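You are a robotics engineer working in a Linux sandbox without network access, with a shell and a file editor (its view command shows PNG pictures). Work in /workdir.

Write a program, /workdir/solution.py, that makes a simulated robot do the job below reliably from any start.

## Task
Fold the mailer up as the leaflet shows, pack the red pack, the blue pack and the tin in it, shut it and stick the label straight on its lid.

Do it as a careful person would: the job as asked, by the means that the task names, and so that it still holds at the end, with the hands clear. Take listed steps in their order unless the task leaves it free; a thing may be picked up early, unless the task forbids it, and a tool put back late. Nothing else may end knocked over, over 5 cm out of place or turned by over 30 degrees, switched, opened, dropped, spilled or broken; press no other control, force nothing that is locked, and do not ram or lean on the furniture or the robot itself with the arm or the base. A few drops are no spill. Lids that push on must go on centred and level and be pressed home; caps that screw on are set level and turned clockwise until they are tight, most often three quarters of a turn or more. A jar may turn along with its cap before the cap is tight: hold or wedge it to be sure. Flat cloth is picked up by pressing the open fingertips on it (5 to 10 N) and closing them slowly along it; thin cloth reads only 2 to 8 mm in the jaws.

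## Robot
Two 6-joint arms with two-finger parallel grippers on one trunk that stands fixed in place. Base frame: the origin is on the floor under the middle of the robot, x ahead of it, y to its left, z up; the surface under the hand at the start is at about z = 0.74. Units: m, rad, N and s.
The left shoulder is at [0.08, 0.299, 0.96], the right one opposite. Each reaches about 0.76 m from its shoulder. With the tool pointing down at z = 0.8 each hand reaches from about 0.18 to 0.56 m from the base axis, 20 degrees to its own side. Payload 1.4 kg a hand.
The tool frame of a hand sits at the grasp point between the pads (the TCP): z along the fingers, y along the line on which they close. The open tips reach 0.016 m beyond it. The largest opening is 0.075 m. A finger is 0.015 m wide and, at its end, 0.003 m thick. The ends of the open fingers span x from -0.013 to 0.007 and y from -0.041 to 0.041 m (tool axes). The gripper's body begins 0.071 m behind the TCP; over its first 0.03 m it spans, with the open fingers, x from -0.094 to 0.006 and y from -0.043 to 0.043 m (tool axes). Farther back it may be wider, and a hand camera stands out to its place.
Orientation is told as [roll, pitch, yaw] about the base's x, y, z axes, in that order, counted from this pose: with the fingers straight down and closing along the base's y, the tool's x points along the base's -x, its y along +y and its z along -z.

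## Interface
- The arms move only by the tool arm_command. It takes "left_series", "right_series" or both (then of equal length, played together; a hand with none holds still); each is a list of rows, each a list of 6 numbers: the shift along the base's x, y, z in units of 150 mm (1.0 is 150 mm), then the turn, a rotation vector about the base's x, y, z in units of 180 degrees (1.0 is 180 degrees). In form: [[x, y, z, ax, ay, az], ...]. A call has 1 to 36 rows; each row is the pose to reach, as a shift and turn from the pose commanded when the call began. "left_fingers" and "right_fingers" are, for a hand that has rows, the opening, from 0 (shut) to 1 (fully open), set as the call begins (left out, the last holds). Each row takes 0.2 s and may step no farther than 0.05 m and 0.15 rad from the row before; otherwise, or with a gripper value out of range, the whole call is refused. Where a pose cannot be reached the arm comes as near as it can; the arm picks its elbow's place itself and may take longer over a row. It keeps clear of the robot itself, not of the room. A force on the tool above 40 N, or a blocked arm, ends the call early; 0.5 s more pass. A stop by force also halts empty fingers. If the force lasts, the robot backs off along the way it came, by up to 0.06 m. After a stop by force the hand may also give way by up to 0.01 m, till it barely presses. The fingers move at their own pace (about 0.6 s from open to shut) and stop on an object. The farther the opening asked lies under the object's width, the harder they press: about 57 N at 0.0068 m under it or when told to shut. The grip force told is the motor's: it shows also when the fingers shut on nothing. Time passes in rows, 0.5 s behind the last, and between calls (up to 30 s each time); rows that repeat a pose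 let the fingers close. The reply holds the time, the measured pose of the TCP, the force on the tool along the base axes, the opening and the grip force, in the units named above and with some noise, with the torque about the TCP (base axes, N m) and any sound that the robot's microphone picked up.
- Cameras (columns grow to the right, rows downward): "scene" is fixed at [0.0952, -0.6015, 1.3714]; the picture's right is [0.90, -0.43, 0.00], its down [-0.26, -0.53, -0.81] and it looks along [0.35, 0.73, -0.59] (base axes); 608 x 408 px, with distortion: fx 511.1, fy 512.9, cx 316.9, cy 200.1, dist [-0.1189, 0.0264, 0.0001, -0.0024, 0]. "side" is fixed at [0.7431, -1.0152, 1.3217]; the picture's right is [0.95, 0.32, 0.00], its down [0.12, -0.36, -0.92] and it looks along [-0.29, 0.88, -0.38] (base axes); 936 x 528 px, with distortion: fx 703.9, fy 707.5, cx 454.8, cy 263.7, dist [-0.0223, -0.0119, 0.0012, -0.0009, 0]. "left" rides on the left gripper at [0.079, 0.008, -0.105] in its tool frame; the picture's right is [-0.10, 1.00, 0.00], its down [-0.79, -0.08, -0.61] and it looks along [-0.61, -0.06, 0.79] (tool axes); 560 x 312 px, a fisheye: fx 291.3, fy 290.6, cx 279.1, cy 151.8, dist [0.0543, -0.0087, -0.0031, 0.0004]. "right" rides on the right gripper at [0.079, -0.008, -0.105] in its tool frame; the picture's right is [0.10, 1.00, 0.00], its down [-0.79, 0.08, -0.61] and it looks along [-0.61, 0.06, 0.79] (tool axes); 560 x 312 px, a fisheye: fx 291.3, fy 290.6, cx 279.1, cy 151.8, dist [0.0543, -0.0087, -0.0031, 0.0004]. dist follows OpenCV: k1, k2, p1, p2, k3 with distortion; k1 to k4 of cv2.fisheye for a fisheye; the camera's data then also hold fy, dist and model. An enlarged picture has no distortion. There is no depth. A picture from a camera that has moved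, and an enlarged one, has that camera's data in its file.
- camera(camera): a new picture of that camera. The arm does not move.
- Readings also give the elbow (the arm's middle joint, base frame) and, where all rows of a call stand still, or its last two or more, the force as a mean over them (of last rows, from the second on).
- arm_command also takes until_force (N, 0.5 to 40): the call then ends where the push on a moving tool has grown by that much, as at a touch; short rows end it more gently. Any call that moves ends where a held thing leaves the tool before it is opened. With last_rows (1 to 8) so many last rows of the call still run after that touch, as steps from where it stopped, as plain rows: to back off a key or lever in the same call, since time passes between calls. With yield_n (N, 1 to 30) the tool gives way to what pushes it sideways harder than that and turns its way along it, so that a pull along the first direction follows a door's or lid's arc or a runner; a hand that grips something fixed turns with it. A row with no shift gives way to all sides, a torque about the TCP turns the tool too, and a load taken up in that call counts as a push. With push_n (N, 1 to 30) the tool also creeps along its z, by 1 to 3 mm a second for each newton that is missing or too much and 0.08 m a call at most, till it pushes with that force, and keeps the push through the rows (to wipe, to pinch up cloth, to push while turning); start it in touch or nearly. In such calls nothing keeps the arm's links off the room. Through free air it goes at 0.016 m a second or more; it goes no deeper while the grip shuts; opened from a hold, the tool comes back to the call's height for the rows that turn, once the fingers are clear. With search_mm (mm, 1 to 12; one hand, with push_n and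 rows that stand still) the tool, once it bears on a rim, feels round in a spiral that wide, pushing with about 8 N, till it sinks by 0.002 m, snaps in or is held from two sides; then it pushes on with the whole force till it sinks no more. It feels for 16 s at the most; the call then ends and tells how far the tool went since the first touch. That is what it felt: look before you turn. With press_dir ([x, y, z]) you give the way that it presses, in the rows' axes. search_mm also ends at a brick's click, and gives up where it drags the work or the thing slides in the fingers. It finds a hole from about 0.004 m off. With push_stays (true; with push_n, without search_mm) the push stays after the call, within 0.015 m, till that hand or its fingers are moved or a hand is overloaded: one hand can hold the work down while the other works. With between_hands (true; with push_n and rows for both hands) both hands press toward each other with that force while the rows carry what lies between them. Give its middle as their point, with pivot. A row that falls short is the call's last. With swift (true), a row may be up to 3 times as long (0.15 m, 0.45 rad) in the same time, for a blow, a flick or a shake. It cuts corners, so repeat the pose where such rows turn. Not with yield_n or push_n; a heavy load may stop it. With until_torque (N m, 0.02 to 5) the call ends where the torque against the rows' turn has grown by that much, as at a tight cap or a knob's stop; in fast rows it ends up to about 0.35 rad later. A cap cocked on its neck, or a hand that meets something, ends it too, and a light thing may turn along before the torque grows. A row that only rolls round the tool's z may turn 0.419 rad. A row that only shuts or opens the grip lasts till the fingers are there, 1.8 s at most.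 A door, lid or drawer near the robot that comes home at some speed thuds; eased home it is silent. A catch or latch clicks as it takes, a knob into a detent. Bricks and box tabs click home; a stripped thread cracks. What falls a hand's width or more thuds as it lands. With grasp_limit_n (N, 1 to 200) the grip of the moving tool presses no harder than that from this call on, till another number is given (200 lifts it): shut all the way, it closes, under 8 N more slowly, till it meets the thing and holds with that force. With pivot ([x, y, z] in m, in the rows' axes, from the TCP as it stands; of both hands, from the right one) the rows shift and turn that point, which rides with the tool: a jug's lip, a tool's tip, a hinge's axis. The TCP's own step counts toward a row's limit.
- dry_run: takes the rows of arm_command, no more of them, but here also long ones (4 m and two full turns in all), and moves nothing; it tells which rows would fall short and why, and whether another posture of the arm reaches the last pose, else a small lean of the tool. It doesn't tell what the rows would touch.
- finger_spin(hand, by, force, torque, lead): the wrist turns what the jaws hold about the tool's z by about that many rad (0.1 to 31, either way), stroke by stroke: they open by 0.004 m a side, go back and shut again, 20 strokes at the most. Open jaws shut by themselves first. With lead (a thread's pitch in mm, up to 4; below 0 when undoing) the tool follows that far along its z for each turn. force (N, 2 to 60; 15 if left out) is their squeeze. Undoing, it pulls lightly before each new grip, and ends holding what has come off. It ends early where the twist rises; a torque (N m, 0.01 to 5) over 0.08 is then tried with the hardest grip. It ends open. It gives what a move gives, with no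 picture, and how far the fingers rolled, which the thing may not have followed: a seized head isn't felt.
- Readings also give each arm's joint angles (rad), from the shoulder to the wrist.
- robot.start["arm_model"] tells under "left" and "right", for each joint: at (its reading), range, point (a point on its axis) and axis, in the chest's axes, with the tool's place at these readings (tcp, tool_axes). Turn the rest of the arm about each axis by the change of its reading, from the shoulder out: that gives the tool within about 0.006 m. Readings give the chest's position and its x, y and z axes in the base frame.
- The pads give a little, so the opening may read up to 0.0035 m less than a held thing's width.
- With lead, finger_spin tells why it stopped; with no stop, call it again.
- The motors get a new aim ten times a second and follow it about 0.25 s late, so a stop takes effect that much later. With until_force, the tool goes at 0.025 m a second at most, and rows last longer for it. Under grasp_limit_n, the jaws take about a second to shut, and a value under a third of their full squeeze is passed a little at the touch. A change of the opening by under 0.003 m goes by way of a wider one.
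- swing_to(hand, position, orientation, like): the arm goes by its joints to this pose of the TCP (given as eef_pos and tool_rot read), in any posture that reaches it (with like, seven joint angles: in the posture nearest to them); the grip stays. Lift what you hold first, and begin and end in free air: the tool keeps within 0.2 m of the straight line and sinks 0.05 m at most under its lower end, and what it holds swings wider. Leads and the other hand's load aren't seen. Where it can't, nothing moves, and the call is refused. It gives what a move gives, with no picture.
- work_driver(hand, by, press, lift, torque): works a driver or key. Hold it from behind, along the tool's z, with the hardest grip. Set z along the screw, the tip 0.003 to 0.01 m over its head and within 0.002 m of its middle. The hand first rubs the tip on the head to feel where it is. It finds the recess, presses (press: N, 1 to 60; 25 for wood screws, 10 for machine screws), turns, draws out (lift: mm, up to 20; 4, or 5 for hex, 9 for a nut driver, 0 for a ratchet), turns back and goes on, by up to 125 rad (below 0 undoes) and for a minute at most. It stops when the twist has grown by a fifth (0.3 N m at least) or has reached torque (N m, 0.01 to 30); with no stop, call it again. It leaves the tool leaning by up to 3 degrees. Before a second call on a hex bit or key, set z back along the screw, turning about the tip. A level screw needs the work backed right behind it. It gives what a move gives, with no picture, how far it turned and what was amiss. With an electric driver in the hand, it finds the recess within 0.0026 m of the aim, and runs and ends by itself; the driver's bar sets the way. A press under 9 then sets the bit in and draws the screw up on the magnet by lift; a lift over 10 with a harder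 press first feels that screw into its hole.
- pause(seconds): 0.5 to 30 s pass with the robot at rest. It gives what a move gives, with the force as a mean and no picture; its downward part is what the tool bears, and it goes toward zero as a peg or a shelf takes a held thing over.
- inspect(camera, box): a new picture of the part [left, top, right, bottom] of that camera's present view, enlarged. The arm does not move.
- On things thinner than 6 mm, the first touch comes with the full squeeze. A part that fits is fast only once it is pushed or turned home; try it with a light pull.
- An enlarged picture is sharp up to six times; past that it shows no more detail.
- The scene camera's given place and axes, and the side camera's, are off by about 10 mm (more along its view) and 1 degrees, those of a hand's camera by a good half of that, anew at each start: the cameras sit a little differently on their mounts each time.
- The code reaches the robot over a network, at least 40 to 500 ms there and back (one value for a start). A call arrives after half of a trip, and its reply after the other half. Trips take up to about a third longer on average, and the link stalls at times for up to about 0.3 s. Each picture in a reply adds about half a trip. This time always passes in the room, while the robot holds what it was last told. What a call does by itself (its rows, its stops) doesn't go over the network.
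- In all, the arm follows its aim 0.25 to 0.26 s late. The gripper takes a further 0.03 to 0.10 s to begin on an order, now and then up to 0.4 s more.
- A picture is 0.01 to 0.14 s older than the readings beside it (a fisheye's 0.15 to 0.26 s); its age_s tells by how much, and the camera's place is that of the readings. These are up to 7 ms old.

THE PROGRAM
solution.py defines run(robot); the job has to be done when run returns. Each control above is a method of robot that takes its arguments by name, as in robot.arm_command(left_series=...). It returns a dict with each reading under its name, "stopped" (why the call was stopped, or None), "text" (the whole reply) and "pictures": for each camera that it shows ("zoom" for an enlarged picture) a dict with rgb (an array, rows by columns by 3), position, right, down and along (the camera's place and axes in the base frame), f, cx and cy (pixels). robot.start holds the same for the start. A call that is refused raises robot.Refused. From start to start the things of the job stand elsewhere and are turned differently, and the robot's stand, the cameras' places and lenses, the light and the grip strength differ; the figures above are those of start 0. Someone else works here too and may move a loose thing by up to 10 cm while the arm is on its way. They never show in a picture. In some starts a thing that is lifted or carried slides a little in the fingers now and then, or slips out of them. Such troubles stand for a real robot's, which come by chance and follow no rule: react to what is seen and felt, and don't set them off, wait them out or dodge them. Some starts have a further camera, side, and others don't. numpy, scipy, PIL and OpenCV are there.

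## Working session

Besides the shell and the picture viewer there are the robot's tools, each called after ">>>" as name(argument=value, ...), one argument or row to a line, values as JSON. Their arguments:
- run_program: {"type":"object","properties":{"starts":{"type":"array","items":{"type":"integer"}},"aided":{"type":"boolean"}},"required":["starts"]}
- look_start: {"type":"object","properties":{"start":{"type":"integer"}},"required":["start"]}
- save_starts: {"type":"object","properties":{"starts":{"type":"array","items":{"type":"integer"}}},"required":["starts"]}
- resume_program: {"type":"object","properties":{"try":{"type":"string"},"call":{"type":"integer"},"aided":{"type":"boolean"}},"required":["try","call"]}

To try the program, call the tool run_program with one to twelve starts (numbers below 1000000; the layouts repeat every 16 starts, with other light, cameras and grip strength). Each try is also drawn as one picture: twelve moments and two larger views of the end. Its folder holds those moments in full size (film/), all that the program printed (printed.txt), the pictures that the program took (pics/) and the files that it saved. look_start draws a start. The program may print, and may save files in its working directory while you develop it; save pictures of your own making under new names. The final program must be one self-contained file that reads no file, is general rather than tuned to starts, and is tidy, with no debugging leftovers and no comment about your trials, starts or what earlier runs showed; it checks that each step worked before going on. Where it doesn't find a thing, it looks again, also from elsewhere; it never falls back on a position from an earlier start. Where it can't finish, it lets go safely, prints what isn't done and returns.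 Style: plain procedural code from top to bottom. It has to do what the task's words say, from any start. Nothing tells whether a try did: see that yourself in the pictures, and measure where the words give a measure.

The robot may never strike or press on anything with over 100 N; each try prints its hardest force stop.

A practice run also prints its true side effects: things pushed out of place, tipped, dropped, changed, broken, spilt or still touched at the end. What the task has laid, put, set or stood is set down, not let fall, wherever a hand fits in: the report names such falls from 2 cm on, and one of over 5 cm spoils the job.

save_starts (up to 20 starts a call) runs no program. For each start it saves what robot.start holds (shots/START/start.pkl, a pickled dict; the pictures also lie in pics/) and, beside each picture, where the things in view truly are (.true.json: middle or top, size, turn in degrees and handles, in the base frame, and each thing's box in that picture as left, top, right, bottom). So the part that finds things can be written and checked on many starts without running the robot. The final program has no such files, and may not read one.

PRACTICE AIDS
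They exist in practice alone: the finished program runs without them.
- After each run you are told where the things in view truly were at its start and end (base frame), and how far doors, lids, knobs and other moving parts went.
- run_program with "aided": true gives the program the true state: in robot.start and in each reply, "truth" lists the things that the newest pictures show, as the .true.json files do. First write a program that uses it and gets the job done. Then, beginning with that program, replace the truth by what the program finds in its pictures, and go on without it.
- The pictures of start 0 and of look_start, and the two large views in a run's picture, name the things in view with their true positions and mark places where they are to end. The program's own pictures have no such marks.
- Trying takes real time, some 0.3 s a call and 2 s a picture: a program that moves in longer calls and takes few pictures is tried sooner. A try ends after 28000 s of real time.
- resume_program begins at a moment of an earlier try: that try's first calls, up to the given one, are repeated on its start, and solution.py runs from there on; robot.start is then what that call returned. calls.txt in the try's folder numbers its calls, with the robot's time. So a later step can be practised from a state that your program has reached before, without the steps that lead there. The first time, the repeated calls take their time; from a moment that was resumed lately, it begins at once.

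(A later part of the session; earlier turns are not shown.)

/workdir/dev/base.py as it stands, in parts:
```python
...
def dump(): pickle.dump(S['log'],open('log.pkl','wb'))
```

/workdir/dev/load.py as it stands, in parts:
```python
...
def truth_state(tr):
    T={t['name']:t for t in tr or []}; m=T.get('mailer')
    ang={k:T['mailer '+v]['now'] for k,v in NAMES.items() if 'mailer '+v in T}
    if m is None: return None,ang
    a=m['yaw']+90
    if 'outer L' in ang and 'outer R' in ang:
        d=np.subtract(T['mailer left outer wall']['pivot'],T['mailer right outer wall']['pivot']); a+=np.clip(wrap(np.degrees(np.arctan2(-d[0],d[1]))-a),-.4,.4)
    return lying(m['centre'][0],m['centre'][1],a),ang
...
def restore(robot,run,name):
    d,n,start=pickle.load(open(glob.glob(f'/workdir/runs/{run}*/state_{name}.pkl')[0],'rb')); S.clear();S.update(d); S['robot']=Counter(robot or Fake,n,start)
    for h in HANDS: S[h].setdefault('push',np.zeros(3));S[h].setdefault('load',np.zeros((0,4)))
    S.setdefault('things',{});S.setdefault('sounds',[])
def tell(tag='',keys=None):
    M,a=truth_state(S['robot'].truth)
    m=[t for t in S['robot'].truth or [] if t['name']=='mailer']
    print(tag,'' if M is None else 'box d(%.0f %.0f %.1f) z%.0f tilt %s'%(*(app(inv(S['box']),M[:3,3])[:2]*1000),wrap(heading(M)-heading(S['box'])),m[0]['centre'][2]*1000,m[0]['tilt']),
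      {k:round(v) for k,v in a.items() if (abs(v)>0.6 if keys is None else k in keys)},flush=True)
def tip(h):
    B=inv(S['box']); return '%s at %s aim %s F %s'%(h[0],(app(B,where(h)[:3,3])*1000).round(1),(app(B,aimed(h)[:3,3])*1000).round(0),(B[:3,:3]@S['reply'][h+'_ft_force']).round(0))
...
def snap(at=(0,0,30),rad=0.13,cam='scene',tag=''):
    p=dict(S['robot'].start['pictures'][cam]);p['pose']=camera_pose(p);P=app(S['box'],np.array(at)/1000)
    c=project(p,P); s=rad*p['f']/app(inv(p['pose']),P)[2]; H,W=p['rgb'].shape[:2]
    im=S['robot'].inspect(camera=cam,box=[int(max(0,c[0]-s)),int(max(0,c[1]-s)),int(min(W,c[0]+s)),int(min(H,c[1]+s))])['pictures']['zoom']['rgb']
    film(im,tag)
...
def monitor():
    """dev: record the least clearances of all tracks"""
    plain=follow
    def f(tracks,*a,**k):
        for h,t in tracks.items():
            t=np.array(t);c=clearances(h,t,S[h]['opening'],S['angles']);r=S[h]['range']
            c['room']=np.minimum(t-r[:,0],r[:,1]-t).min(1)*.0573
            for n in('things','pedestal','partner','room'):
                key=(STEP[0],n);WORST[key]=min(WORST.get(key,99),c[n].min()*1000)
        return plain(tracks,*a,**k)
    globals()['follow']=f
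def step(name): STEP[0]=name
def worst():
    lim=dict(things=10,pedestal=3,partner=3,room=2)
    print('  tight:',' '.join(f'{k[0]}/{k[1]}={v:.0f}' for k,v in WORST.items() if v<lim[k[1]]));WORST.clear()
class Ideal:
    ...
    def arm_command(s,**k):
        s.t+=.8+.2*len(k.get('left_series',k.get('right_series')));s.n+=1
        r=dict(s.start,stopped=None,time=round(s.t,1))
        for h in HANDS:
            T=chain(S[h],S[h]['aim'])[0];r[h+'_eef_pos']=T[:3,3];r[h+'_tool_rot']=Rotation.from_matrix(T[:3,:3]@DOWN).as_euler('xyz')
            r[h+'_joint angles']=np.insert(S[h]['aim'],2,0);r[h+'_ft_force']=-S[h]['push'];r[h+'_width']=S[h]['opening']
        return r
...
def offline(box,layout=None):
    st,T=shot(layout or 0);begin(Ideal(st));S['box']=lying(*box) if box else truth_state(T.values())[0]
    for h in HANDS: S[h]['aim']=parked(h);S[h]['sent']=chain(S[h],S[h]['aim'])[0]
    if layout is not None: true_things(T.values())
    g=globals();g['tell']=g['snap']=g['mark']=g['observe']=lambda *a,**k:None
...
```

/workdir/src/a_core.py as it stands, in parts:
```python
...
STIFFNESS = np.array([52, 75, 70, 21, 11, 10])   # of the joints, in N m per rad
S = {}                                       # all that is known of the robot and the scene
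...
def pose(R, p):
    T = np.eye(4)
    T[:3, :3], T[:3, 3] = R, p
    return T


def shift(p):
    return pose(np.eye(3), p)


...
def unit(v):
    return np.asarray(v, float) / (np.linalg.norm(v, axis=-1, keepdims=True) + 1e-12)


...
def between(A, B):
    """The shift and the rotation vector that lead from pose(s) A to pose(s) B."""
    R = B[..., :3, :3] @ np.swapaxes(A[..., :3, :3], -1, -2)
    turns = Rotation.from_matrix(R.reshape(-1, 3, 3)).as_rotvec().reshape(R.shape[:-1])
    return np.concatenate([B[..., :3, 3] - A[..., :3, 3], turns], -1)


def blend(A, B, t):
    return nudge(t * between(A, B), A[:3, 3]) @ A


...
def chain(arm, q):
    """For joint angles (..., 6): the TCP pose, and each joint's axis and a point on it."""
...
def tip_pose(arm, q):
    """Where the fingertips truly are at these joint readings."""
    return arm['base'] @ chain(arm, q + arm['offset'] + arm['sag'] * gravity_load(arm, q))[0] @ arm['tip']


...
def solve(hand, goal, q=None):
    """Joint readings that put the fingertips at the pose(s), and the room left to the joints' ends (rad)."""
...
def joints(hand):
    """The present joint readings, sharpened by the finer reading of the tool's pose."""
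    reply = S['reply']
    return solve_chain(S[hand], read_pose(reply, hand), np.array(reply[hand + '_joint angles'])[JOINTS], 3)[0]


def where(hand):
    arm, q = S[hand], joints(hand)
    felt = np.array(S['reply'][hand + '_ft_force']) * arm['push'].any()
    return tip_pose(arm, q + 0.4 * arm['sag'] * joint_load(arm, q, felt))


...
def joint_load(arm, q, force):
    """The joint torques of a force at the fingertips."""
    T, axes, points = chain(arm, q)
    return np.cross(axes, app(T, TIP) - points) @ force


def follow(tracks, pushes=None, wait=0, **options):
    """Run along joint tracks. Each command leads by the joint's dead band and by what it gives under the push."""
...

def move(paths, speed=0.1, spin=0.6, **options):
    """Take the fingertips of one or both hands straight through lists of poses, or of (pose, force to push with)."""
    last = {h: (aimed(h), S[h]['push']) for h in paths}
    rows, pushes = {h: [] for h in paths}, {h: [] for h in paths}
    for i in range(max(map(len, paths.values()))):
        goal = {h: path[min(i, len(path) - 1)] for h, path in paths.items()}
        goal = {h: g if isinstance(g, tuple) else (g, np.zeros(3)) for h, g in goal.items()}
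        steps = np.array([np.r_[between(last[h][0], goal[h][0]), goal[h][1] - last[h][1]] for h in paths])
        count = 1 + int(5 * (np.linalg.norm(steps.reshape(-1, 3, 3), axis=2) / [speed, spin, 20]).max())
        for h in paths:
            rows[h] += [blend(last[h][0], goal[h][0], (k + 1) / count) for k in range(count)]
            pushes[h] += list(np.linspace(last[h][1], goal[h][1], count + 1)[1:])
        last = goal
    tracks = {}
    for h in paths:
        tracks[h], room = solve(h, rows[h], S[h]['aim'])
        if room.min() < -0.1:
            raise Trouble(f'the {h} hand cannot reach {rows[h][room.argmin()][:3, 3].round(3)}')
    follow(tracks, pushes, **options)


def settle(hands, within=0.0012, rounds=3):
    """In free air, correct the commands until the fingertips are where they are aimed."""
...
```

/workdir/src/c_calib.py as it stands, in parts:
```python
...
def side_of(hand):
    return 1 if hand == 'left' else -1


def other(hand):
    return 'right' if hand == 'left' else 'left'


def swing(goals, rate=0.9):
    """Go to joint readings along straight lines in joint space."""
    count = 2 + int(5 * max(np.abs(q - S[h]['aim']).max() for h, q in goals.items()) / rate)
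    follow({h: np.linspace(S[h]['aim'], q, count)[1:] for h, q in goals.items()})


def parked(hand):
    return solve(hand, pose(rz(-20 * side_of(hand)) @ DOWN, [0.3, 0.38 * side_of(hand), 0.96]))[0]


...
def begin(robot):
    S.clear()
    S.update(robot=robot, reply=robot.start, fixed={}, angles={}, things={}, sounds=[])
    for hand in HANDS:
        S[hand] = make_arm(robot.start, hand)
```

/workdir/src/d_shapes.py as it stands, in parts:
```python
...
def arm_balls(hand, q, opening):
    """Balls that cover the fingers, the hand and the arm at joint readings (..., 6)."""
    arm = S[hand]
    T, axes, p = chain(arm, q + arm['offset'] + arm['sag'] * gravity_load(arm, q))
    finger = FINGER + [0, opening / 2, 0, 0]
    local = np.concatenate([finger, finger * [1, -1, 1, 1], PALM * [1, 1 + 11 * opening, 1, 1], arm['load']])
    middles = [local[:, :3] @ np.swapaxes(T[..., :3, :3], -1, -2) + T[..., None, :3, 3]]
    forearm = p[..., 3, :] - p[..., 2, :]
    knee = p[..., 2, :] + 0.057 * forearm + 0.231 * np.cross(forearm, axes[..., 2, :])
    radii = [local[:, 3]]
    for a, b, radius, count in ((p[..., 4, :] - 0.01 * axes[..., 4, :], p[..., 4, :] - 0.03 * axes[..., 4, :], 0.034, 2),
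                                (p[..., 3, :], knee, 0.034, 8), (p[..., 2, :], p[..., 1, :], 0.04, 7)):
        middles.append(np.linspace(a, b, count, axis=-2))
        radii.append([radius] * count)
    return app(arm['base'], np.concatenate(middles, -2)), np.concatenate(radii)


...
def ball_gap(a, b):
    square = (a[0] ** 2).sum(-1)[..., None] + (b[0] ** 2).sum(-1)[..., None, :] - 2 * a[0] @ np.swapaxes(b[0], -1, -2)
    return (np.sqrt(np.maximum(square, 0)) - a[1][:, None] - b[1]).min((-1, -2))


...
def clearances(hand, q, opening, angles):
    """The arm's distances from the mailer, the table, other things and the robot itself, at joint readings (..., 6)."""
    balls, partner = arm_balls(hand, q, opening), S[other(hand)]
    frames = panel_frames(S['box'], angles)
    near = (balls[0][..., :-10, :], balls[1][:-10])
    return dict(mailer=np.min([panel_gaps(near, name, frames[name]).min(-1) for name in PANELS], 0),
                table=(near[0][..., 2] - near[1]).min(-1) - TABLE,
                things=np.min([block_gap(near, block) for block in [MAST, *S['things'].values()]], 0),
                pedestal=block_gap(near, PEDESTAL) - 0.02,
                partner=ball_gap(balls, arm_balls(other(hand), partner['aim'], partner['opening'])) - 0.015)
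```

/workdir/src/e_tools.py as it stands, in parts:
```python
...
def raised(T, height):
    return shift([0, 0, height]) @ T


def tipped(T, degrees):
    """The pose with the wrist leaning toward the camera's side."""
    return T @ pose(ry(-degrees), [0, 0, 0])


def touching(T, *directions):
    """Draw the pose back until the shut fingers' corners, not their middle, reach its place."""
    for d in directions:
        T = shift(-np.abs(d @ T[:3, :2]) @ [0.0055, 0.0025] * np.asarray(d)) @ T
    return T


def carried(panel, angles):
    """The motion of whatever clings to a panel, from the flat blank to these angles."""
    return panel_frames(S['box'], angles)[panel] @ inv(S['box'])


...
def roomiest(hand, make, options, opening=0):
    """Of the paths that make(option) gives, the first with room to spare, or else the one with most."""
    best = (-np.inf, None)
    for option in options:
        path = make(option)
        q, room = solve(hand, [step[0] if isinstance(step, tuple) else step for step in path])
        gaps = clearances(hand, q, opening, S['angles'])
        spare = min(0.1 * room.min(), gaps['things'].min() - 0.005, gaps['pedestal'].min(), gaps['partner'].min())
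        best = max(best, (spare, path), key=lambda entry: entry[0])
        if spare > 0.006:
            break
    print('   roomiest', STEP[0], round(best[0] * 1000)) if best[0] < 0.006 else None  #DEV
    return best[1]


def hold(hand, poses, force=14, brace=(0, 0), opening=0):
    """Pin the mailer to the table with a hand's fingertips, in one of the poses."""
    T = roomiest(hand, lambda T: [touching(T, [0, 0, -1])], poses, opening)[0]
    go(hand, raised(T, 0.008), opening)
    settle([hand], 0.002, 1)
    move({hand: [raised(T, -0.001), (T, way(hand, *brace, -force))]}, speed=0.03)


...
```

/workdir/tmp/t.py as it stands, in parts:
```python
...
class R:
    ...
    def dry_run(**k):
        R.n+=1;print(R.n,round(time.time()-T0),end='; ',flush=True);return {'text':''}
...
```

```bash
cd /workdir; cat > solution.py <<'E'
LIMIT=300
exec(open('/workdir/dev/load.py').read())
def run(robot):
    begin(robot);rng=np.random.default_rng(1);D=[]
    def rp(h,lo,hi):
        s=side_of(h)
        for _ in range(200):
            T=pose(rx(-s*rng.uniform(-10,50))@ry(rng.uniform(-35,10))@rz(-s*rng.uniform(-45,100))@DOWN,rng.uniform(lo,hi)*[1,s,1])
            if solve(h,T)[1]>.1: break
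        return T
    swing({h:parked(h) for h in HANDS})
    for k in range(8):
        for h in HANDS: S[h]['opening']=.075*(k>=6)
        follow({'left':[S['left']['aim']]})
        P=rp('right',[.42,.02,.8],[.45,.05,.82]);swing({'right':solve('right',P)[0]});n=0
        for _ in range(150):
            if n>=14: break
            A=rp('left',[.3,.2,.78],[.5,.22,.86]);B=shift([0,-.28,0])@A
            R=np.array([blend(A,B,t) for t in np.linspace(0,1,36)]);Q,room=solve('left',R)
            g=ball_gap(arm_balls('left',Q,0),arm_balls('right',joints('right'),0))
            if g[0]<.1 or g.min()>.01 or room[:np.argmax(g<.01)].min()<.02: continue
            n+=1
            r=robot.dry_run(left_series=(between(S['left']['sent'],R@inv(S['left']['tip']))/([.15]*3+[np.pi]*3)).tolist())
            D.append((Q,joints('right'),S['left']['opening'],r['text']))
    pickle.dump(D,open('/workdir/tmp/dry.pkl','wb'));print(len(D),D[0][3])
E
```

```text
(no output)
```

>>> run_program(
  starts=[12],
  aided=true,
)

```text
start 12: the program ran to its end; ended at 81 s after 129 calls; force stops 0; side effects: none; picture: runs/028_start12/film.png
truly, at the start (base frame, m): mailer middle [0.352, 0.043, 0.741], turned -74.0 degrees; red pack middle [0.355, 0.411, 0.751], turned -101.0 degrees; mailer inside top [0.356, 0.044, 0.743], turned -74.0 degrees; blue pack middle [0.44, 0.308, 0.751], turned 23.0 degrees; tin middle [0.558, 0.309, 0.75], turned 139.0 degrees; label middle [0.511, -0.24, 0.815], turned -55.0 degrees; mailer right front ear middle [0.304, -0.093, 0.741], turned to -0.0 degrees (shut 90.0, open 0.0); mailer front wall middle [0.27, 0.02, 0.741], turned to 0.0 degrees (shut 90.0, open 0.0); mailer right outer wall middle [0.387, -0.077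, 0.741], turned to -0.0 degrees (shut 90.0, open 0.0); mailer right wall top middle [0.396, -0.108, 0.741], turned to 0.0 degrees (shut 90.0, open 0.0); mailer right inner wall middle [0.404, -0.139, 0.741], turned to 0.0 degrees (shut 90.0, open 0.0); mailer left inner wall middle [0.3, 0.225, 0.741], turned to 0.0 degrees (shut 90.0, open 0.0); mailer left wall top middle [0.309, 0.194, 0.741], turned to 0.0 degrees (shut 90.0, open 0.0); mailer left front ear middle [0.239, 0.133, 0.741], turned to -0.0 degrees (shut 90.0, open 0.0); mailer left outer wall middle [0.318, 0.163, 0.741], turned to -0.0 degrees (shut 90.0, open 0.0); mailer right back ear middle [0.465, -0.046, 0.741], turned to 0.0 degrees (shut 90.0, open 0.0)
truly, at the end (base frame, m): mailer middle [0.352, 0.043, 0.741], turned -74.0 degrees; red pack middle [0.355, 0.411, 0.751], turned -101.0 degrees; mailer inside top [0.356, 0.044, 0.743], turned -74.0 degrees; blue pack middle [0.44, 0.308, 0.751], turned 23.0 degrees; tin middle [0.558, 0.309, 0.75], turned 139.0 degrees; label middle [0.511, -0.24, 0.815], turned -55.0 degrees; mailer right back ear middle [0.465, -0.046, 0.741], turned to 0.0 degrees (shut 90.0, open 0.0); mailer right outer wall middle [0.387, -0.077, 0.741], turned to -0.0 degrees (shut 90.0, open 0.0); mailer right wall top middle [0.396, -0.108, 0.741], turned to 0.0 degrees (shut 90.0, open 0.0); mailer back wall middle [0.434, 0.067, 0.741], turned to -0.0 degrees (shut 90.0, open 0.0); mailer right inner wall middle [0.404, -0.139, 0.741], turned to 0.0 degrees (shut 90.0, open 0.0); mailer right lid wing middle [0.545, -0.011, 0.741], turned to 0.0 degrees (shut 90.0, open 0.0); mailer right front ear middle [0.304, -0.093, 0.741], turned to -0.0 degrees (shut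 90.0, open 0.0); mailer lid middle [0.515, 0.09, 0.741], turned to -0.0 degrees (shut 90.0, open 0.0); mailer front wall middle [0.27, 0.02, 0.741], turned to 0.0 degrees (shut 90.0, open 0.0); label feeder middle [0.543, -0.217, 0.777], turned -55.0 degrees
truly, parts that move: mailer right front ear turns from 90 (shut) to 0 (open) degrees: -0 at the start, -0 to -0 on the way, -0 at the end; mailer front wall turns from 90 (shut) to 0 (open) degrees: 0 at the start, 0 to 0 on the way, 0 at the end; mailer right outer wall turns from 90 (shut) to 0 (open) degrees: -0 at the start, -0 to -0 on the way, -0 at the end; mailer right wall top turns from 90 (shut) to 0 (open) degrees: 0 at the start, 0 to 0 on the way, 0 at the end; mailer right inner wall turns from 90 (shut) to 0 (open) degrees: 0 at the start, 0 to 0 on the way, 0 at the end; mailer left inner wall turns from 90 (shut) to 0 (open) degrees: 0 at the start, 0 to 0 on the way, 0 at the end; mailer left wall top turns from 90 (shut) to 0 (open) degrees: 0 at the start, 0 to 0 on the way, 0 at the end; mailer left front ear turns from 90 (shut) to 0 (open) degrees: -0 at the start, -0 to -0 on the way, -0 at the end
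112 left hand would fall short: row 30, 31, 32, 33, 34, 35, 36 (row 30: the arm would meet the other arm; short by 0.01 m and 0.0 rad; no clear posture reaches the last pose from here; it does with the tool turned by [-0.524, -0.017, 0.0] rad about the base axes)
```

```bash
cd /workdir; cat > tmp/k2.py <<'E'
exec(open('/workdir/dev/load.py').read())
import re
offline(None,12);D=pickle.load(open('/workdir/tmp/dry.pkl','rb'))
def nm(i): return 'fing' if i<56 else 'palm' if i<65 else 'cyl' if i<69 else 'cam' if i<74 else 'wrist' if i<76 else 'fore%d'%(i-76) if i<84 else 'upper'
out=[]
for Q,qr,op,t in D:
    m=re.search(r"\(row (\d+): the arm would meet the other",t)
    if not m: out.append('-'+t[:14]);continue
    i=int(m[1])-1;a=arm_balls('left',(Q[i]+Q[i-1])/2,op);b=arm_balls('right',qr,op)
    G=np.linalg.norm(a[0][:,None]-b[0],axis=2)-a[1][:,None]-b[1];k=np.unravel_index(G.argmin(),G.shape)
    out.append(f'{nm(k[0])}/{nm(k[1])}{"O" if op else ""}:{G.min()*1000:.0f}')
print(' '.join(sorted(out)))
E
python3 tmp/k2.py
```

```text
-every row is i -every row is i -every row is i -every row is i -every row is i -every row is i -every row is i -every row is i -every row is i -every row is i -every row is i -every row is i -every row is i -every row is i -every row is i -every row is i -every row is i -every row is i -every row is i -every row is i -every row is i -left hand woul -left hand woul -left hand woul cam/cam:11 cam/cam:13 cam/cyl:-11 cam/cyl:-12 cam/cylO:-32 cam/cylO:-9 cam/palm:4 cyl/cam:-15 cyl/cam:-17 cyl/camO:-33 fing/cam:-21 fing/cam:-22 fing/cam:7 fing/camO:-2 fing/cyl:1 fing/cyl:23 fing/cyl:3 fing/fing:-10 fing/fingO:-8 fing/palm:-0 fing/palm:-20 fing/palm:-21 fing/palm:-5 fing/palm:-6 fing/palm:10 fing/palm:17 fing/palm:2 fing/palm:6 fing/palm:9 fing/palmO:-0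 fing/palmO:-1 fing/palmO:-11 fing/palmO:-12 fing/palmO:-14 fing/palmO:-2 fing/palmO:-4 fing/palmO:-7 fing/palmO:0 fing/palmO:5 fing/palmO:7 fore0/wrist:24 fore1/wrist:2 palm/cam:-15 palm/cam:-25 palm/cam:-9 palm/cyl:6 palm/fing:-9 palm/fingO:-10 palm/fingO:-10 palm/fingO:-12 palm/fingO:-24 palm/fingO:-5 palm/palm:-12 palm/palm:-14 palm/palm:-14 palm/palm:-21 palm/palm:-22 palm/palm:-23 palm/palm:-9 palm/palm:12 palm/palm:13 palm/palm:18 palm/palm:2 palm/palm:21 palm/palm:5 palm/palm:7 palm/palmO:-11 palm/palmO:-18 palm/palmO:-26 palm/palmO:-3 palm/palmO:-8 palm/wrist:4 palm/wristO:16 wrist/cam:-13 wrist/wrist:-3 wrist/wrist:-8 wrist/wrist:12 wrist/wrist:13 wrist/wrist:14 wrist/wrist:17 wrist/wrist:2 wrist/wrist:22 wrist/wrist:31 wrist/wrist:31 wrist/wrist:35 wrist/wrist:5 wrist/wrist:7 wrist/wrist:7
```

```bash
cd /workdir; cat > tmp/k2.py <<'E'
exec(open('/workdir/dev/load.py').read())
import re
offline(None,12);D=pickle.load(open('/workdir/tmp/dry.pkl','rb'))
QL=[];QR=[]
for Q,qr,op,t in D:
    m=re.search(r"\(row (\d+): the arm would meet the other",t)
    if m: i=int(m[1])-1;QL.append((Q[i]+Q[i-1])/2);QR.append(qr)
C={h:chain(S[h],np.array(q)) for h,q in(('left',QL),('right',QR))}
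print((app(inv(C['left'][0][0]),C['left'][2][0])*1000).round(),(app(inv(C['left'][0][9]),C['left'][2][9])*1000).round())
def balls(h,x):
    T,ax,p=C[h];P=lambda v:(T@np.r_[v,1])[:,:3]
    nodes=[p[:,2],p[:,3],p[:,4]+x[9]*ax[:,4]+x[10]*unit(p[:,3]-p[:,4]),P([x[5],0,x[6]]),P([x[7],0,x[8]])];r=x[:5]
    return np.concatenate([np.linspace(nodes[i],nodes[i+1],8,axis=1) for i in range(4)],1),np.concatenate([np.linspace(r[i],r[i+1],8) for i in range(4)])
x0=np.array([.045,.045,.045,.04,.02,-.044,-.09,-.02,-.03,0,0])
rng=np.random.default_rng(0)
for k in range(5):
    f=least_squares(lambda x:np.r_[ball_gap(balls('left',x),balls('right',x)),.05*(x-x0)],x0+rng.normal(0,.01,11)*(k>0),loss='soft_l1',f_scale=.003);print((f.x*1000).round(),np.std(f.fun[:-11])*1000)
print(np.sort(f.fun[:-11]*1000).round())
E
python3 tmp/k2.py
```

```text
[[ 327.  308. -142.]
 [ 312.  289. -180.]
 [ 154.  133. -323.]
 [ -37.   -8. -240.]
 [ -74.  -25. -166.]
 [ -44.   -0. -131.]] [[ 428. -162.  -51.]
 [ 411. -162.  -93.]
 [ 188.  -96. -219.]
 [ -48.  -10. -240.]
 [ -81.   14. -166.]
 [ -44.   -0. -131.]]
[ 25.  61.  45.   9.  29. -47. -99.   4. -31.   1.  -3.] 8.592313978679188
[ 46.  34.  62.   1.  29. -72. -47.  -3. -23.   2.  36.] 9.39441464114221
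[ 19.  61.  45. -24.  17. -52. -31.  53. -78.   1.  -2.] 7.737974392972327
[ 28.  60.  45. -15.  25. -31. -79.  -7.  -7.   0.  -3.] 8.264508867626166
[  21.   59.   44.  -82.   24.  190. -122.  -16.  -29.    1.   -6.] 7.445665338951993
[-36. -10. -10.  -9.  -8.  -7.  -7.  -7.  -6.  -6.  -6.  -5.  -5.  -5.  -5.  -4.  -4.  -4.  -4.  -4.  -4.  -4.  -4.  -3.  -3.  -3.  -3.  -3.  -2.  -2.  -2.  -2.  -2.
  -2.  -2.  -2.  -2.  -2.  -2.  -2.  -1.  -1.  -0.  -0.  -0.   0.   0.   1.   1.   1.   1.   2.   2.   2.   2.   2.   2.   2.   2.   2.   3.   3.   3.   3.   3.   4.
   4.   4.   4.   4.   5.   6.   6.   6.   7.   7.   7.   9.   9.   9.  10.  10.  10.  11.  13.  15.  23.  26.]
```

```bash
cd /workdir; python3 - <<'E'
s=open('src/d_shapes.py').read()
s=s.replace("""    for a, b, radius, count in ((p[..., 4, :] - 0.01 * axes[..., 4, :], p[..., 4, :] - 0.03 * axes[..., 4, :], 0.034, 2),
                                (p[..., 3, :], knee, 0.034, 8), (p[..., 2, :], p[..., 1, :], 0.04, 7)):
        middles.append(np.linspace(a, b, count, axis=-2))
        radii.append([radius] * count)
""","""    for a, b, sizes in ((p[..., 4, :], p[..., 4, :] - 0.03 * axes[..., 4, :], [40, 38]),
                        (p[..., 3, :], knee, [52, 44] + [34] * 6), (p[..., 2, :], p[..., 1, :], [40] * 7)):
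        middles.append(np.linspace(a, b, len(sizes), axis=-2))
        radii.append(np.array(sizes) / 1000)
""")
s=s.replace("""    return dict(mailer=""","""    told = partner['aim'] + joint_load(partner, partner['aim'], partner['push']) / STIFFNESS
    return dict(mailer=""")
s=s.replace("""partner=ball_gap(balls, arm_balls(other(hand), partner['aim'], partner['opening'])) - 0.015)""","""partner=np.min([ball_gap(balls, arm_balls(other(hand), posture, partner['opening']))
                                for posture in (partner['aim'], told)], 0) - 0.012)""")
open('src/d_shapes.py','w').write(s)
s=open('src/e_tools.py').read()
s=s.replace("""        q, room = solve(hand, [step[0] if isinstance(step, tuple) else step for step in path])
        gaps = clearances(hand, q, opening, S['angles'])
""","""        poses, forces = zip(*map(with_force, path))
        q, room = solve(hand, poses)
        told = q + np.array([joint_load(S[hand], *pair) for pair in zip(q, forces)]) / STIFFNESS
        gaps = clearances(hand, np.r_[q, told], opening, S['angles'])
""")
open('src/e_tools.py','w').write(s)
s=open('src/a_core.py').read()
s=s.replace("""        goal = {h: path[min(i, len(path) - 1)] for h, path in paths.items()}
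        goal = {h: g if isinstance(g, tuple) else (g, np.zeros(3)) for h, g in goal.items()}
""","""        goal = {h: with_force(path[min(i, len(path) - 1)]) for h, path in paths.items()}
""")
s=s.replace("def move(","""def with_force(step):
    return step if isinstance(step, tuple) else (step, np.zeros(3))


def move(""")
open('src/a_core.py','w').write(s)
s=open('dev/load.py').read()
s=s.replace("plain=follow","plain=send").replace("globals()['follow']=f","globals()['send']=f")
open('dev/load.py','w').write(s)
E
cat > tmp/k2.py <<'E'
exec(open('/workdir/dev/load.py').read())
import re
offline(None,12);D=pickle.load(open('/workdir/tmp/dry.pkl','rb'))
def nm(i): return 'fing' if i<56 else 'palm' if i<65 else 'cyl' if i<69 else 'cam' if i<74 else 'wrist' if i<76 else 'fore%d'%(i-76) if i<84 else 'upper'
out=[]
for Q,qr,op,t in D:
    m=re.search(r"\(row (\d+): the arm would meet the other",t)
    if not m: continue
    i=int(m[1])-1;a=arm_balls('left',(Q[i]+Q[i-1])/2,op);b=arm_balls('right',qr,op)
    G=np.linalg.norm(a[0][:,None]-b[0],axis=2)-a[1][:,None]-b[1];k=np.unravel_index(G.argmin(),G.shape)
    out.append((round(G.min()*1000),f'{nm(k[0])}{k[0]}/{nm(k[1])}{k[1]}'))
print(sorted(out)[-16:],sorted(out)[::10])
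E
python3 tmp/k2.py
cp runs/027_start12/solution.py solution.py; sed -i "s/at('right', 35, 20, 1.5, -60, 0, 25)\], 20, (-6, 0))/at('right', 45, 30, 1.5, -60, 0, 25)], 20, (-3, 0))/; s/-113.8,40,/-113.8,50,/; s/way(h,1,-.2,0)/way(h,1,-.3,0)/" solution.py
```

```text
[(6, 'palm62/cyl66'), (7, 'fing27/palm61'), (7, 'fing50/cam71'), (8, 'wrist74/wrist74'), (9, 'fing50/palm58'), (9, 'palm64/wrist74'), (9, 'wrist74/wrist75'), (10, 'fing50/palm61'), (11, 'cam73/cam73'), (12, 'wrist74/wrist74'), (13, 'wrist74/wrist75'), (13, 'wrist74/wrist75'), (17, 'fing22/palm61'), (17, 'wrist74/wrist75'), (17, 'wrist74/wrist75'), (18, 'wrist74/fore076')] [(-33, 'cyl65/cam73'), (-21, 'fing54/palm61'), (-14, 'fing48/palm64'), (-11, 'fing53/palm61'), (-8, 'wrist74/wrist75'), (-3, 'wrist74/wrist75'), (0, 'fing48/palm58'), (5, 'palm62/palm58'), (11, 'cam73/cam73')]
```

>>> resume_program(
  try="026_start12",
  call=73,
  aided=true,
)

```text
start 12: the program ran to its end; ended at 161 s after 11 calls; force stops 0; side effects: mailer is still touched; mailer front is still touched; picture: runs/029_start12/film.png
truly, at the start (base frame, m): mailer middle [0.352, 0.043, 0.741], turned -74.0 degrees; red pack middle [0.355, 0.411, 0.751], turned -101.0 degrees; mailer inside top [0.356, 0.044, 0.743], turned -74.0 degrees; blue pack middle [0.44, 0.308, 0.751], turned 23.0 degrees; tin middle [0.558, 0.309, 0.75], turned 139.0 degrees; label middle [0.511, -0.24, 0.815], turned -55.0 degrees; mailer right front ear middle [0.304, -0.093, 0.741], turned to -0.0 degrees (shut 90.0, open 0.0); mailer front wall middle [0.27, 0.02, 0.741], turned to 0.0 degrees (shut 90.0, open 0.0); mailer right outer wall middle [0.387, -0.077, 0.741], turned to -0.0 degrees (shut 90.0, open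 0.0); mailer right wall top middle [0.396, -0.108, 0.741], turned to 0.0 degrees (shut 90.0, open 0.0); mailer right inner wall middle [0.404, -0.139, 0.741], turned to 0.0 degrees (shut 90.0, open 0.0); mailer left inner wall middle [0.3, 0.225, 0.741], turned to 0.0 degrees (shut 90.0, open 0.0); mailer left wall top middle [0.309, 0.194, 0.741], turned to 0.0 degrees (shut 90.0, open 0.0); mailer left front ear middle [0.239, 0.133, 0.741], turned to -0.0 degrees (shut 90.0, open 0.0); mailer left outer wall middle [0.318, 0.163, 0.741], turned to -0.0 degrees (shut 90.0, open 0.0); mailer right back ear middle [0.465, -0.046, 0.741], turned to 0.0 degrees (shut 90.0, open 0.0)
truly, at the end (base frame, m): mailer middle [0.367, 0.053, 0.741], turned -76.0 degrees; red pack middle [0.355, 0.411, 0.751], turned -101.0 degrees; mailer inside top [0.371, 0.054, 0.743], turned -76.0 degrees; blue pack middle [0.44, 0.308, 0.751], turned 23.0 degrees; tin middle [0.564, 0.365, 0.75], turned 139.0 degrees; label middle [0.511, -0.24, 0.815], turned -55.0 degrees; mailer back wall middle [0.45, 0.073, 0.742], turned to 0.1 degrees (shut 90.0, open 0.0); mailer front wall middle [0.284, 0.032, 0.742], turned to 0.5 degrees (shut 90.0, open 0.0); mailer left front ear middle [0.257, 0.147, 0.742], turned to 0.0 degrees (shut 90.0, open 0.0); mailer right back ear middle [0.476, -0.041, 0.742], turned to 0.0 degrees (shut 90.0, open 0.0); mailer right outer wall middle [0.396, -0.069, 0.742], turned to 0.0 degrees (shut 90.0, open 0.0); mailer lid middle [0.531, 0.093, 0.742], turned to -0.0 degrees (shut 90.0, open 0.0); mailer right wall top middle [0.404, -0.1, 0.742], turned to -0.0 degrees (shut 90.0, open 0.0); mailer left outer wall middle [0.337, 0.174, 0.742], turned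 to 0.1 degrees (shut 90.0, open 0.0); mailer right lid wing middle [0.557, -0.01, 0.742], turned to 0.1 degrees (shut 90.0, open 0.0); mailer right front ear middle [0.313, -0.081, 0.742], turned to 0.0 degrees (shut 90.0, open 0.0)
truly, parts that move: mailer right front ear turns from 90 (shut) to 0 (open) degrees: -0 at the start, -0 to -0 on the way, 0 at the end; mailer front wall turns from 90 (shut) to 0 (open) degrees: 0 at the start, 0 to 0.5 on the way, 0.5 at the end; mailer right outer wall turns from 90 (shut) to 0 (open) degrees: -0 at the start, -0 to -0 on the way, 0 at the end; mailer right wall top turns from 90 (shut) to 0 (open) degrees: 0 at the start, 0 to 0 on the way, -0 at the end; mailer right inner wall turns from 90 (shut) to 0 (open) degrees: 0 at the start, 0 to 0 on the way, 0 at the end; mailer left inner wall turns from 90 (shut) to 0 (open) degrees: 0 at the start, 0 to 0 on the way, 0 at the end; mailer left wall top turns from 90 (shut) to 0 (open) degrees: 0 at the start, 0 to 0 on the way, -0 at the end; mailer left front ear turns from 90 (shut) to 0 (open) degrees: -0 at the start, -0 to -0 on the way, 0 at the end
   [call 83] {'left hand out of reach, approached as far as the arm can': 'row 2 (row 2: the arm would meet the other arm; short by 0.003 m and 0.07 rad)'}
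TROUBLE the arm stopped (left hand out of reach, approached as far as the arm can: row 2 (row 2: the arm would meet the other arm; short by 0.003 m and 0.07 rad))
  tight:
```

```bash
cd /workdir; cat > tmp/k2.py <<'E'
exec(open('/workdir/solution.py').read())
def dev(robot,a,b):
    restore(None,a,b);S['robot']=Ideal(S['robot'].start)
look=true_box=lambda *a:None
N=[73]
def send(c,**k):
    N[0]+=1
    for h,q in c.items():
        q=np.array(q);S[h]['cmd']=q[-1]
        if h=='left':
            a=arm_balls(h,q[-1],0);o=[]
            for qq in (S['right']['aim'],S['right']['cmd']):
                b=arm_balls('right',qq,0);D=np.linalg.norm(a[0][:,None]-b[0],axis=2)-a[1][:,None]-b[1];o.append((round(D.min()*1000),*map(int,np.unravel_index(D.argmin(),D.shape))))
            print(N,len(q),np.degrees(q[-1]).round(),tip_pose(S[h],q[-1])[:3,3],o,np.degrees(S['right']['cmd']).round())
    S['reply']=S['robot'].arm_command(left_series=[1])
    if N[0]>83: raise SystemExit
run(None)
E
python3 tmp/k2.py; tail -11 runs/029*/calls.txt
```

```text
[76] 17 [ 54.  34. 116.  33.  87. -24.] [0.24 0.07 0.75] [(76, 76, 79), (57, 74, 77)] [ 38.  66.  74.  44.  69. -38.]
[77] 2 [ 54.  35. 118.  31.  87. -24.] [0.23 0.07 0.73] [(84, 76, 79), (63, 74, 77)] [ 38.  66.  74.  44.  69. -38.]
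[78] 2 [ 52.  35. 115.  31.  91. -27.] [0.26 0.07 0.74] [(71, 76, 77), (43, 74, 77)] [ 38.  66.  74.  44.  69. -38.]
[79] 2 [ 51.  35. 114.  28.  93. -28.] [0.29 0.07 0.74] [(57, 64, 58), (33, 74, 77)] [ 38.  66.  74.  44.  69. -38.]
[80] 2 [ 51.  34. 114.  29.  93. -28.] [0.29 0.06 0.75] [(56, 64, 58), (31, 74, 77)] [ 38.  66.  74.  44.  69. -38.]
[81] 2 [ 49.  35. 112.  32.  89. -30.] [0.29 0.06 0.75] [(50, 64, 58), (18, 74, 77)] [ 38.  66.  74.  44.  69. -38.]
[82] 2 [ 46.  36. 109.  36.  84. -32.] [0.29 0.06 0.76] [(34, 74, 76), (3, 74, 77)] [ 38.  66.  74.  44.  69. -38.]
0 0 8 (u-121.2 w-1.5 F-0,1 c-9.0) (u-117.1 w-1.6 F4,1 c-9.0) (u-118.0 w-1.5 F8,4 c-9.0) (u-118.0 w-1.6 F8,0 c-9.0) (u-118.0 w2.6 F8,-0 c-9.0) (u-117.6 w7.9 F8,-1 c-9.0)
[83] 3 [ 50.  35. 113.  38.  79. -28.] [0.23 0.07 0.75] [(58, 76, 77), (34, 74, 77)] [ 38.  66.  74.  44.  69. -38.]
[84] 7 [ 48.  18. 141.   3.  77. -28.] [0.24 0.07 0.75] [(106, 64, 58), (99, 74, 77)] [ 38.  66.  74.  44.  69. -38.]
74 143.1 s arm_command
75 145.6 s arm_command
76 146.0 s camera
77 152.5 s arm_command
78 153.6 s arm_command
79 154.9 s arm_command
80 156.2 s arm_command
81 157.6 s arm_command
82 158.9 s arm_command
83 160.3 s arm_command
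84 160.7 s inspect
```

View /workdir/tmp/film0.jpg

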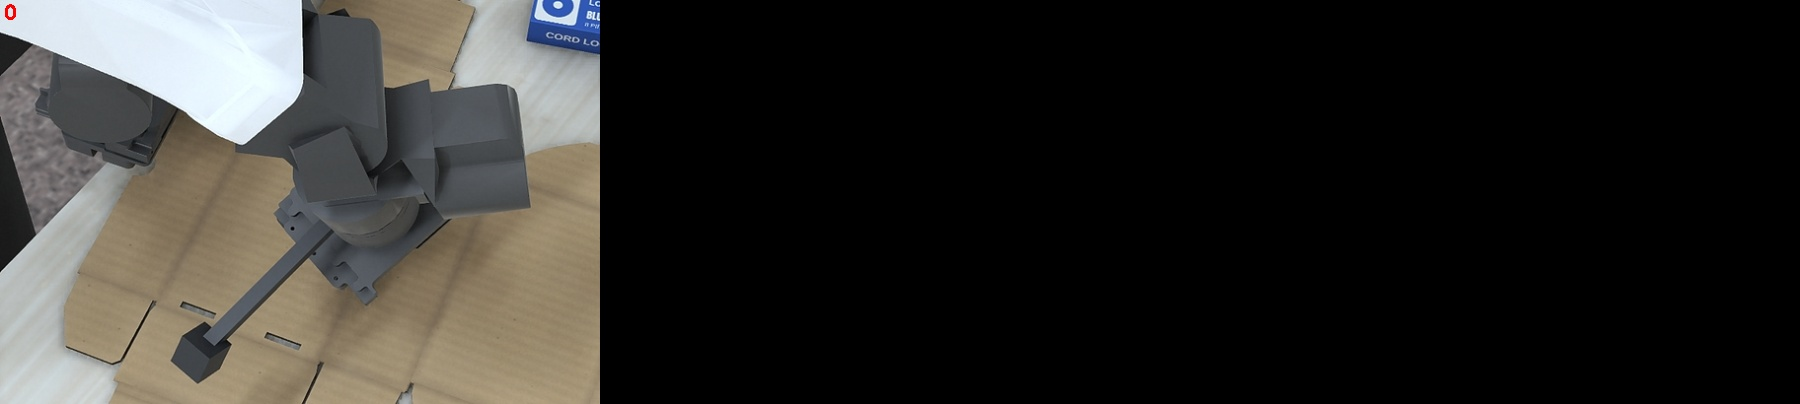

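```bash
cd /workdir; sed -i 's/\[52, 44\] + \[34\] \* 6/[54, 52, 48, 44] + [40] * 4/; s/partner\[.aim.\], told)\], 0) - 0.012/partner["aim"], told)], 0) - 0.015/; s/partner\["aim"\]/partner['"'aim'"']/' src/d_shapes.py
cat > solution.py <<'E'
exec(open('/workdir/dev/load.py').read())
def run(robot):
    dev(robot,'026','slid');h='left';up=np.array([0,0,1.])
    try:
        hold('right', [at('right', 30, 35, 1.5, 0, 0, 40)], 20, (-1, 0));tell(tip('right'))
        for cr,(u,v),yaw,d,pd,tilt,F,A,l in (
            ('back',(268,73),-45,(-.71,-.71),(-.85,-.5),35,6,(1.2,3,6),.5),
            ('back',(240,79.5),0,(0,-1),(-.3,-1),30,4,(1.2,3,6),.5),
            ('outer L',(0,215.2),0,(0,-1),(0,-1),0,6,(2,5,9),.5),
            ('outer L',(0,215.2),0,(0,-1),(0,-1),22,6,(2,5,9),.5),
            ('front',(-113.8,50),-90,(1,0),(1,-.3),0,9,(2,5,9),2),
            ('front',(-113.8,50),-90,(1,0),(1,-.3),22,9,(2,5,9),2)):
            def rd():
                p=(where(h)[:3,3]-T[:3,3])*1000;F=np.array(S['reply'][h+'_ft_force'])
                return '(%.1f w%.1f F%.0f,%.0f c%.1f)'%(p@inw,p[2],-F@inw,F[2],truth_state(S['robot'].truth)[1].get(cr,-9))
            inw=way(h,*d,0);push=F*unit(way(h,*pd,0))
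            T=touching(tipped(at(h,u,v,-1.5,yaw),tilt),inw,-up);O=shift(-.007*inw)@T
            go(h,raised(O,.008),0);settle([h]);look(h);move({h:[(O,-1*up)]},speed=.02);o=[rd()]
            move({h:[(T,3*inw-1*up),(T,push-.55*F*up)]},speed=.02);o.append(rd())
            for a in A:
                M=carried(cr,{cr:a});move({h:[(M@T,M[:3,:3]@(push+l*up))]},speed=.02);o.append(rd())
            print(cr,tilt,F,*o)
            move({h:[shift(-.008*inw)@M@T]})
    except Trouble as e: print('TROUBLE',e);snap()
    worst()
E
cat > tmp/dry.py <<'E'
exec(open('/workdir/solution.py').read())
def dev(robot,a,b):
    restore(None,a,b);S['robot']=Ideal(S['robot'].start);monitor()
look=true_box=tell=snap=mark=observe=film=lambda *a,**k:None
run(None);print('sim time',round(S['robot'].t))
E
python3 tmp/dry.py | cut -c1-100
```

```text
back 35 6 (-7.2 w0.2 F0,1 c-9.0) (-1.6 w1.2 F6,3 c-9.0) (-1.3 w5.0 F6,-0 c-9.0) (-1.1 w11.8 F6,-0 c-
back 30 4 (-7.0 w0.1 F0,1 c-9.0) (-0.7 w0.3 F4,2 c-9.0) (-0.9 w3.8 F4,-0 c-9.0) (-0.9 w9.5 F4,-0 c-9
outer L 0 6 (-7.0 w-0.0 F0,1 c-9.0) (-1.2 w-0.0 F6,3 c-9.0) (-1.3 w4.2 F6,-0 c-9.0) (-1.0 w10.6 F6,0
outer L 22 6 (-7.0 w0.1 F0,1 c-9.0) (-1.3 w-0.1 F6,3 c-9.0) (-1.3 w4.1 F6,-0 c-9.0) (-0.9 w10.5 F6,0
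front 0 9 (-6.9 w0.0 F0,1 c-9.0) (-1.9 w0.0 F9,5 c-9.0) (-2.0 w1.9 F9,-2 c-9.0) (-1.9 w5.2 F9,-1 c-9
front 22 9 (-6.9 w0.1 F0,1 c-9.0) (-2.1 w-0.4 F9,5 c-9.0) (-2.2 w1.5 F9,-2 c-9.0) (-2.1 w4.7 F9,-1 c
  tight: /pedestal=-6
sim time 68
```

>>> resume_program(
  try="026_start12",
  call=73,
  aided=true,
)

```text
start 12: the program ran to its end; ended at 226 s after 57 calls; force stops 0; side effects: mailer is still touched; picture: runs/030_start12/film.png
truly, at the start (base frame, m): mailer middle [0.352, 0.043, 0.741], turned -74.0 degrees; red pack middle [0.355, 0.411, 0.751], turned -101.0 degrees; mailer inside top [0.356, 0.044, 0.743], turned -74.0 degrees; blue pack middle [0.44, 0.308, 0.751], turned 23.0 degrees; tin middle [0.558, 0.309, 0.75], turned 139.0 degrees; label middle [0.511, -0.24, 0.815], turned -55.0 degrees; mailer right front ear middle [0.304, -0.093, 0.741], turned to -0.0 degrees (shut 90.0, open 0.0); mailer front wall middle [0.27, 0.02, 0.741], turned to 0.0 degrees (shut 90.0, open 0.0); mailer right outer wall middle [0.387, -0.077, 0.741], turned to -0.0 degrees (shut 90.0, open 0.0); mailer right wall top middle [0.396, -0.108, 0.741], turned to 0.0 degrees (shut 90.0, open 0.0); mailer right inner wall middle [0.404, -0.139, 0.741], turned to 0.0 degrees (shut 90.0, open 0.0); mailer left inner wall middle [0.3, 0.225, 0.741], turned to 0.0 degrees (shut 90.0, open 0.0); mailer left wall top middle [0.309, 0.194, 0.741], turned to 0.0 degrees (shut 90.0, open 0.0); mailer left front ear middle [0.239, 0.133, 0.741], turned to -0.0 degrees (shut 90.0, open 0.0); mailer left outer wall middle [0.318, 0.163, 0.741], turned to -0.0 degrees (shut 90.0, open 0.0); mailer right back ear middle [0.465, -0.046, 0.741],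 turned to 0.0 degrees (shut 90.0, open 0.0)
truly, at the end (base frame, m): mailer middle [0.37, 0.054, 0.741], turned -79.0 degrees; red pack middle [0.355, 0.411, 0.751], turned -101.0 degrees; mailer inside top [0.374, 0.055, 0.743], turned -79.0 degrees; blue pack middle [0.44, 0.308, 0.751], turned 23.0 degrees; tin middle [0.564, 0.365, 0.75], turned 139.0 degrees; label middle [0.511, -0.24, 0.815], turned -55.0 degrees; mailer front wall middle [0.287, 0.037, 0.742], turned to 0.2 degrees (shut 90.0, open 0.0); mailer back wall middle [0.454, 0.071, 0.742], turned to 0.1 degrees (shut 90.0, open 0.0); mailer left front ear middle [0.265, 0.152, 0.742], turned to 0.0 degrees (shut 90.0, open 0.0); mailer right outer wall middle [0.395, -0.069, 0.742], turned to 0.1 degrees (shut 90.0, open 0.0); mailer right back ear middle [0.476, -0.045, 0.742], turned to 0.1 degrees (shut 90.0, open 0.0); mailer right wall top middle [0.401, -0.1, 0.742], turned to -0.0 degrees (shut 90.0, open 0.0); mailer right front ear middle [0.311, -0.078, 0.742], turned to 0.1 degrees (shut 90.0, open 0.0); mailer right inner wall middle [0.407, -0.132, 0.742], turned to -0.0 degrees (shut 90.0, open 0.0); mailer lid middle [0.536, 0.087, 0.742], turned to -0.1 degrees (shut 90.0, open 0.0); mailer left outer wall middle [0.346, 0.176, 0.742], turned to 0.5 degrees (shut 90.0, open 0.0)
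truly, parts that move: mailer right front ear turns from 90 (shut) to 0 (open) degrees: -0 at the start, -0 to 0.1 on the way, 0.1 at the end; mailer front wall turns from 90 (shut) to 0 (open) degrees: 0 at the start, 0 to 10.7 on the way, 0.2 at the end; mailer right outer wall turns from 90 (shut) to 0 (open) degrees: -0 at the start, -0 to 0.4 on the way, 0.1 at the end; mailer right wall top turns from 90 (shut) to 0 (open) degrees: 0 at the start, 0 to 0 on the way, -0 at the end; mailer right inner wall turns from 90 (shut) to 0 (open) degrees: 0 at the start, 0 to 0 on the way, -0 at the end; mailer left inner wall turns from 90 (shut) to 0 (open) degrees: 0 at the start, 0 to 6.9 on the way, 0.6 at the end; mailer left wall top turns from 90 (shut) to 0 (open) degrees: 0 at the start, 0 to 7.1 on the way, 0.4 at the end; mailer left front ear turns from 90 (shut) to 0 (open) degrees: -0 at the start, -0 to -0 on the way, 0 at the end
r at [ 28.4 -35.1   2.8] aim [ 30. -35.   3.] F [-0.  0. 22.] box d(-2 3 0.2) z741 tilt 0 {}
back 35 6 (-7.0 w0.6 F-0,5 c0.0) (3.9 w0.4 F5,7 c0.1) (3.0 w2.3 F8,-0 c0.1) (4.3 w6.0 F6,0 c0.8) (4.5 w18.4 F7,-1 c2.6)
back 30 4 (-6.4 w0.4 F1,3 c0.0) (3.6 w-0.0 F5,1 c0.0) (4.5 w1.6 F2,-1 c0.0) (4.6 w8.7 F2,-1 c1.6) (4.6 w17.7 F3,-1 c3.5)
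outer L 0 6 (-7.4 w1.4 F1,7 c0.0) (0.7 w1.3 F7,4 c0.0) (0.9 w5.3 F6,-0 c0.6) (1.9 w13.2 F5,-1 c1.1) (3.7 w22.8 F7,-1 c3.4)
outer L 22 6 (-9.1 w1.8 F1,11 c0.0) (-6.6 w1.5 F8,9 c0.0) (0.7 w4.1 F6,-2 c0.7) (1.9 w11.0 F4,-2 c1.3) (3.6 w20.3 F5,-1 c3.2)
front 0 9 (-8.1 w1.2 F0,5 c0.1) (1.8 w1.6 F9,2 c-0.0) (4.4 w5.6 F7,-1 c3.5) (5.3 w9.9 F9,-0 c8.1) (6.7 w13.0 F8,-1 c10.7)
front 22 9 (-8.4 w-2.3 F0,2 c-0.0) (-6.3 w-2.3 F9,0 c-0.0) (22.4 w7.3 F1,-2 c0.2) (51.3 w19.6 F1,-0 c0.2) (53.5 w25.7 F1,0 c0.2)
  tight: /pedestal=-6
```

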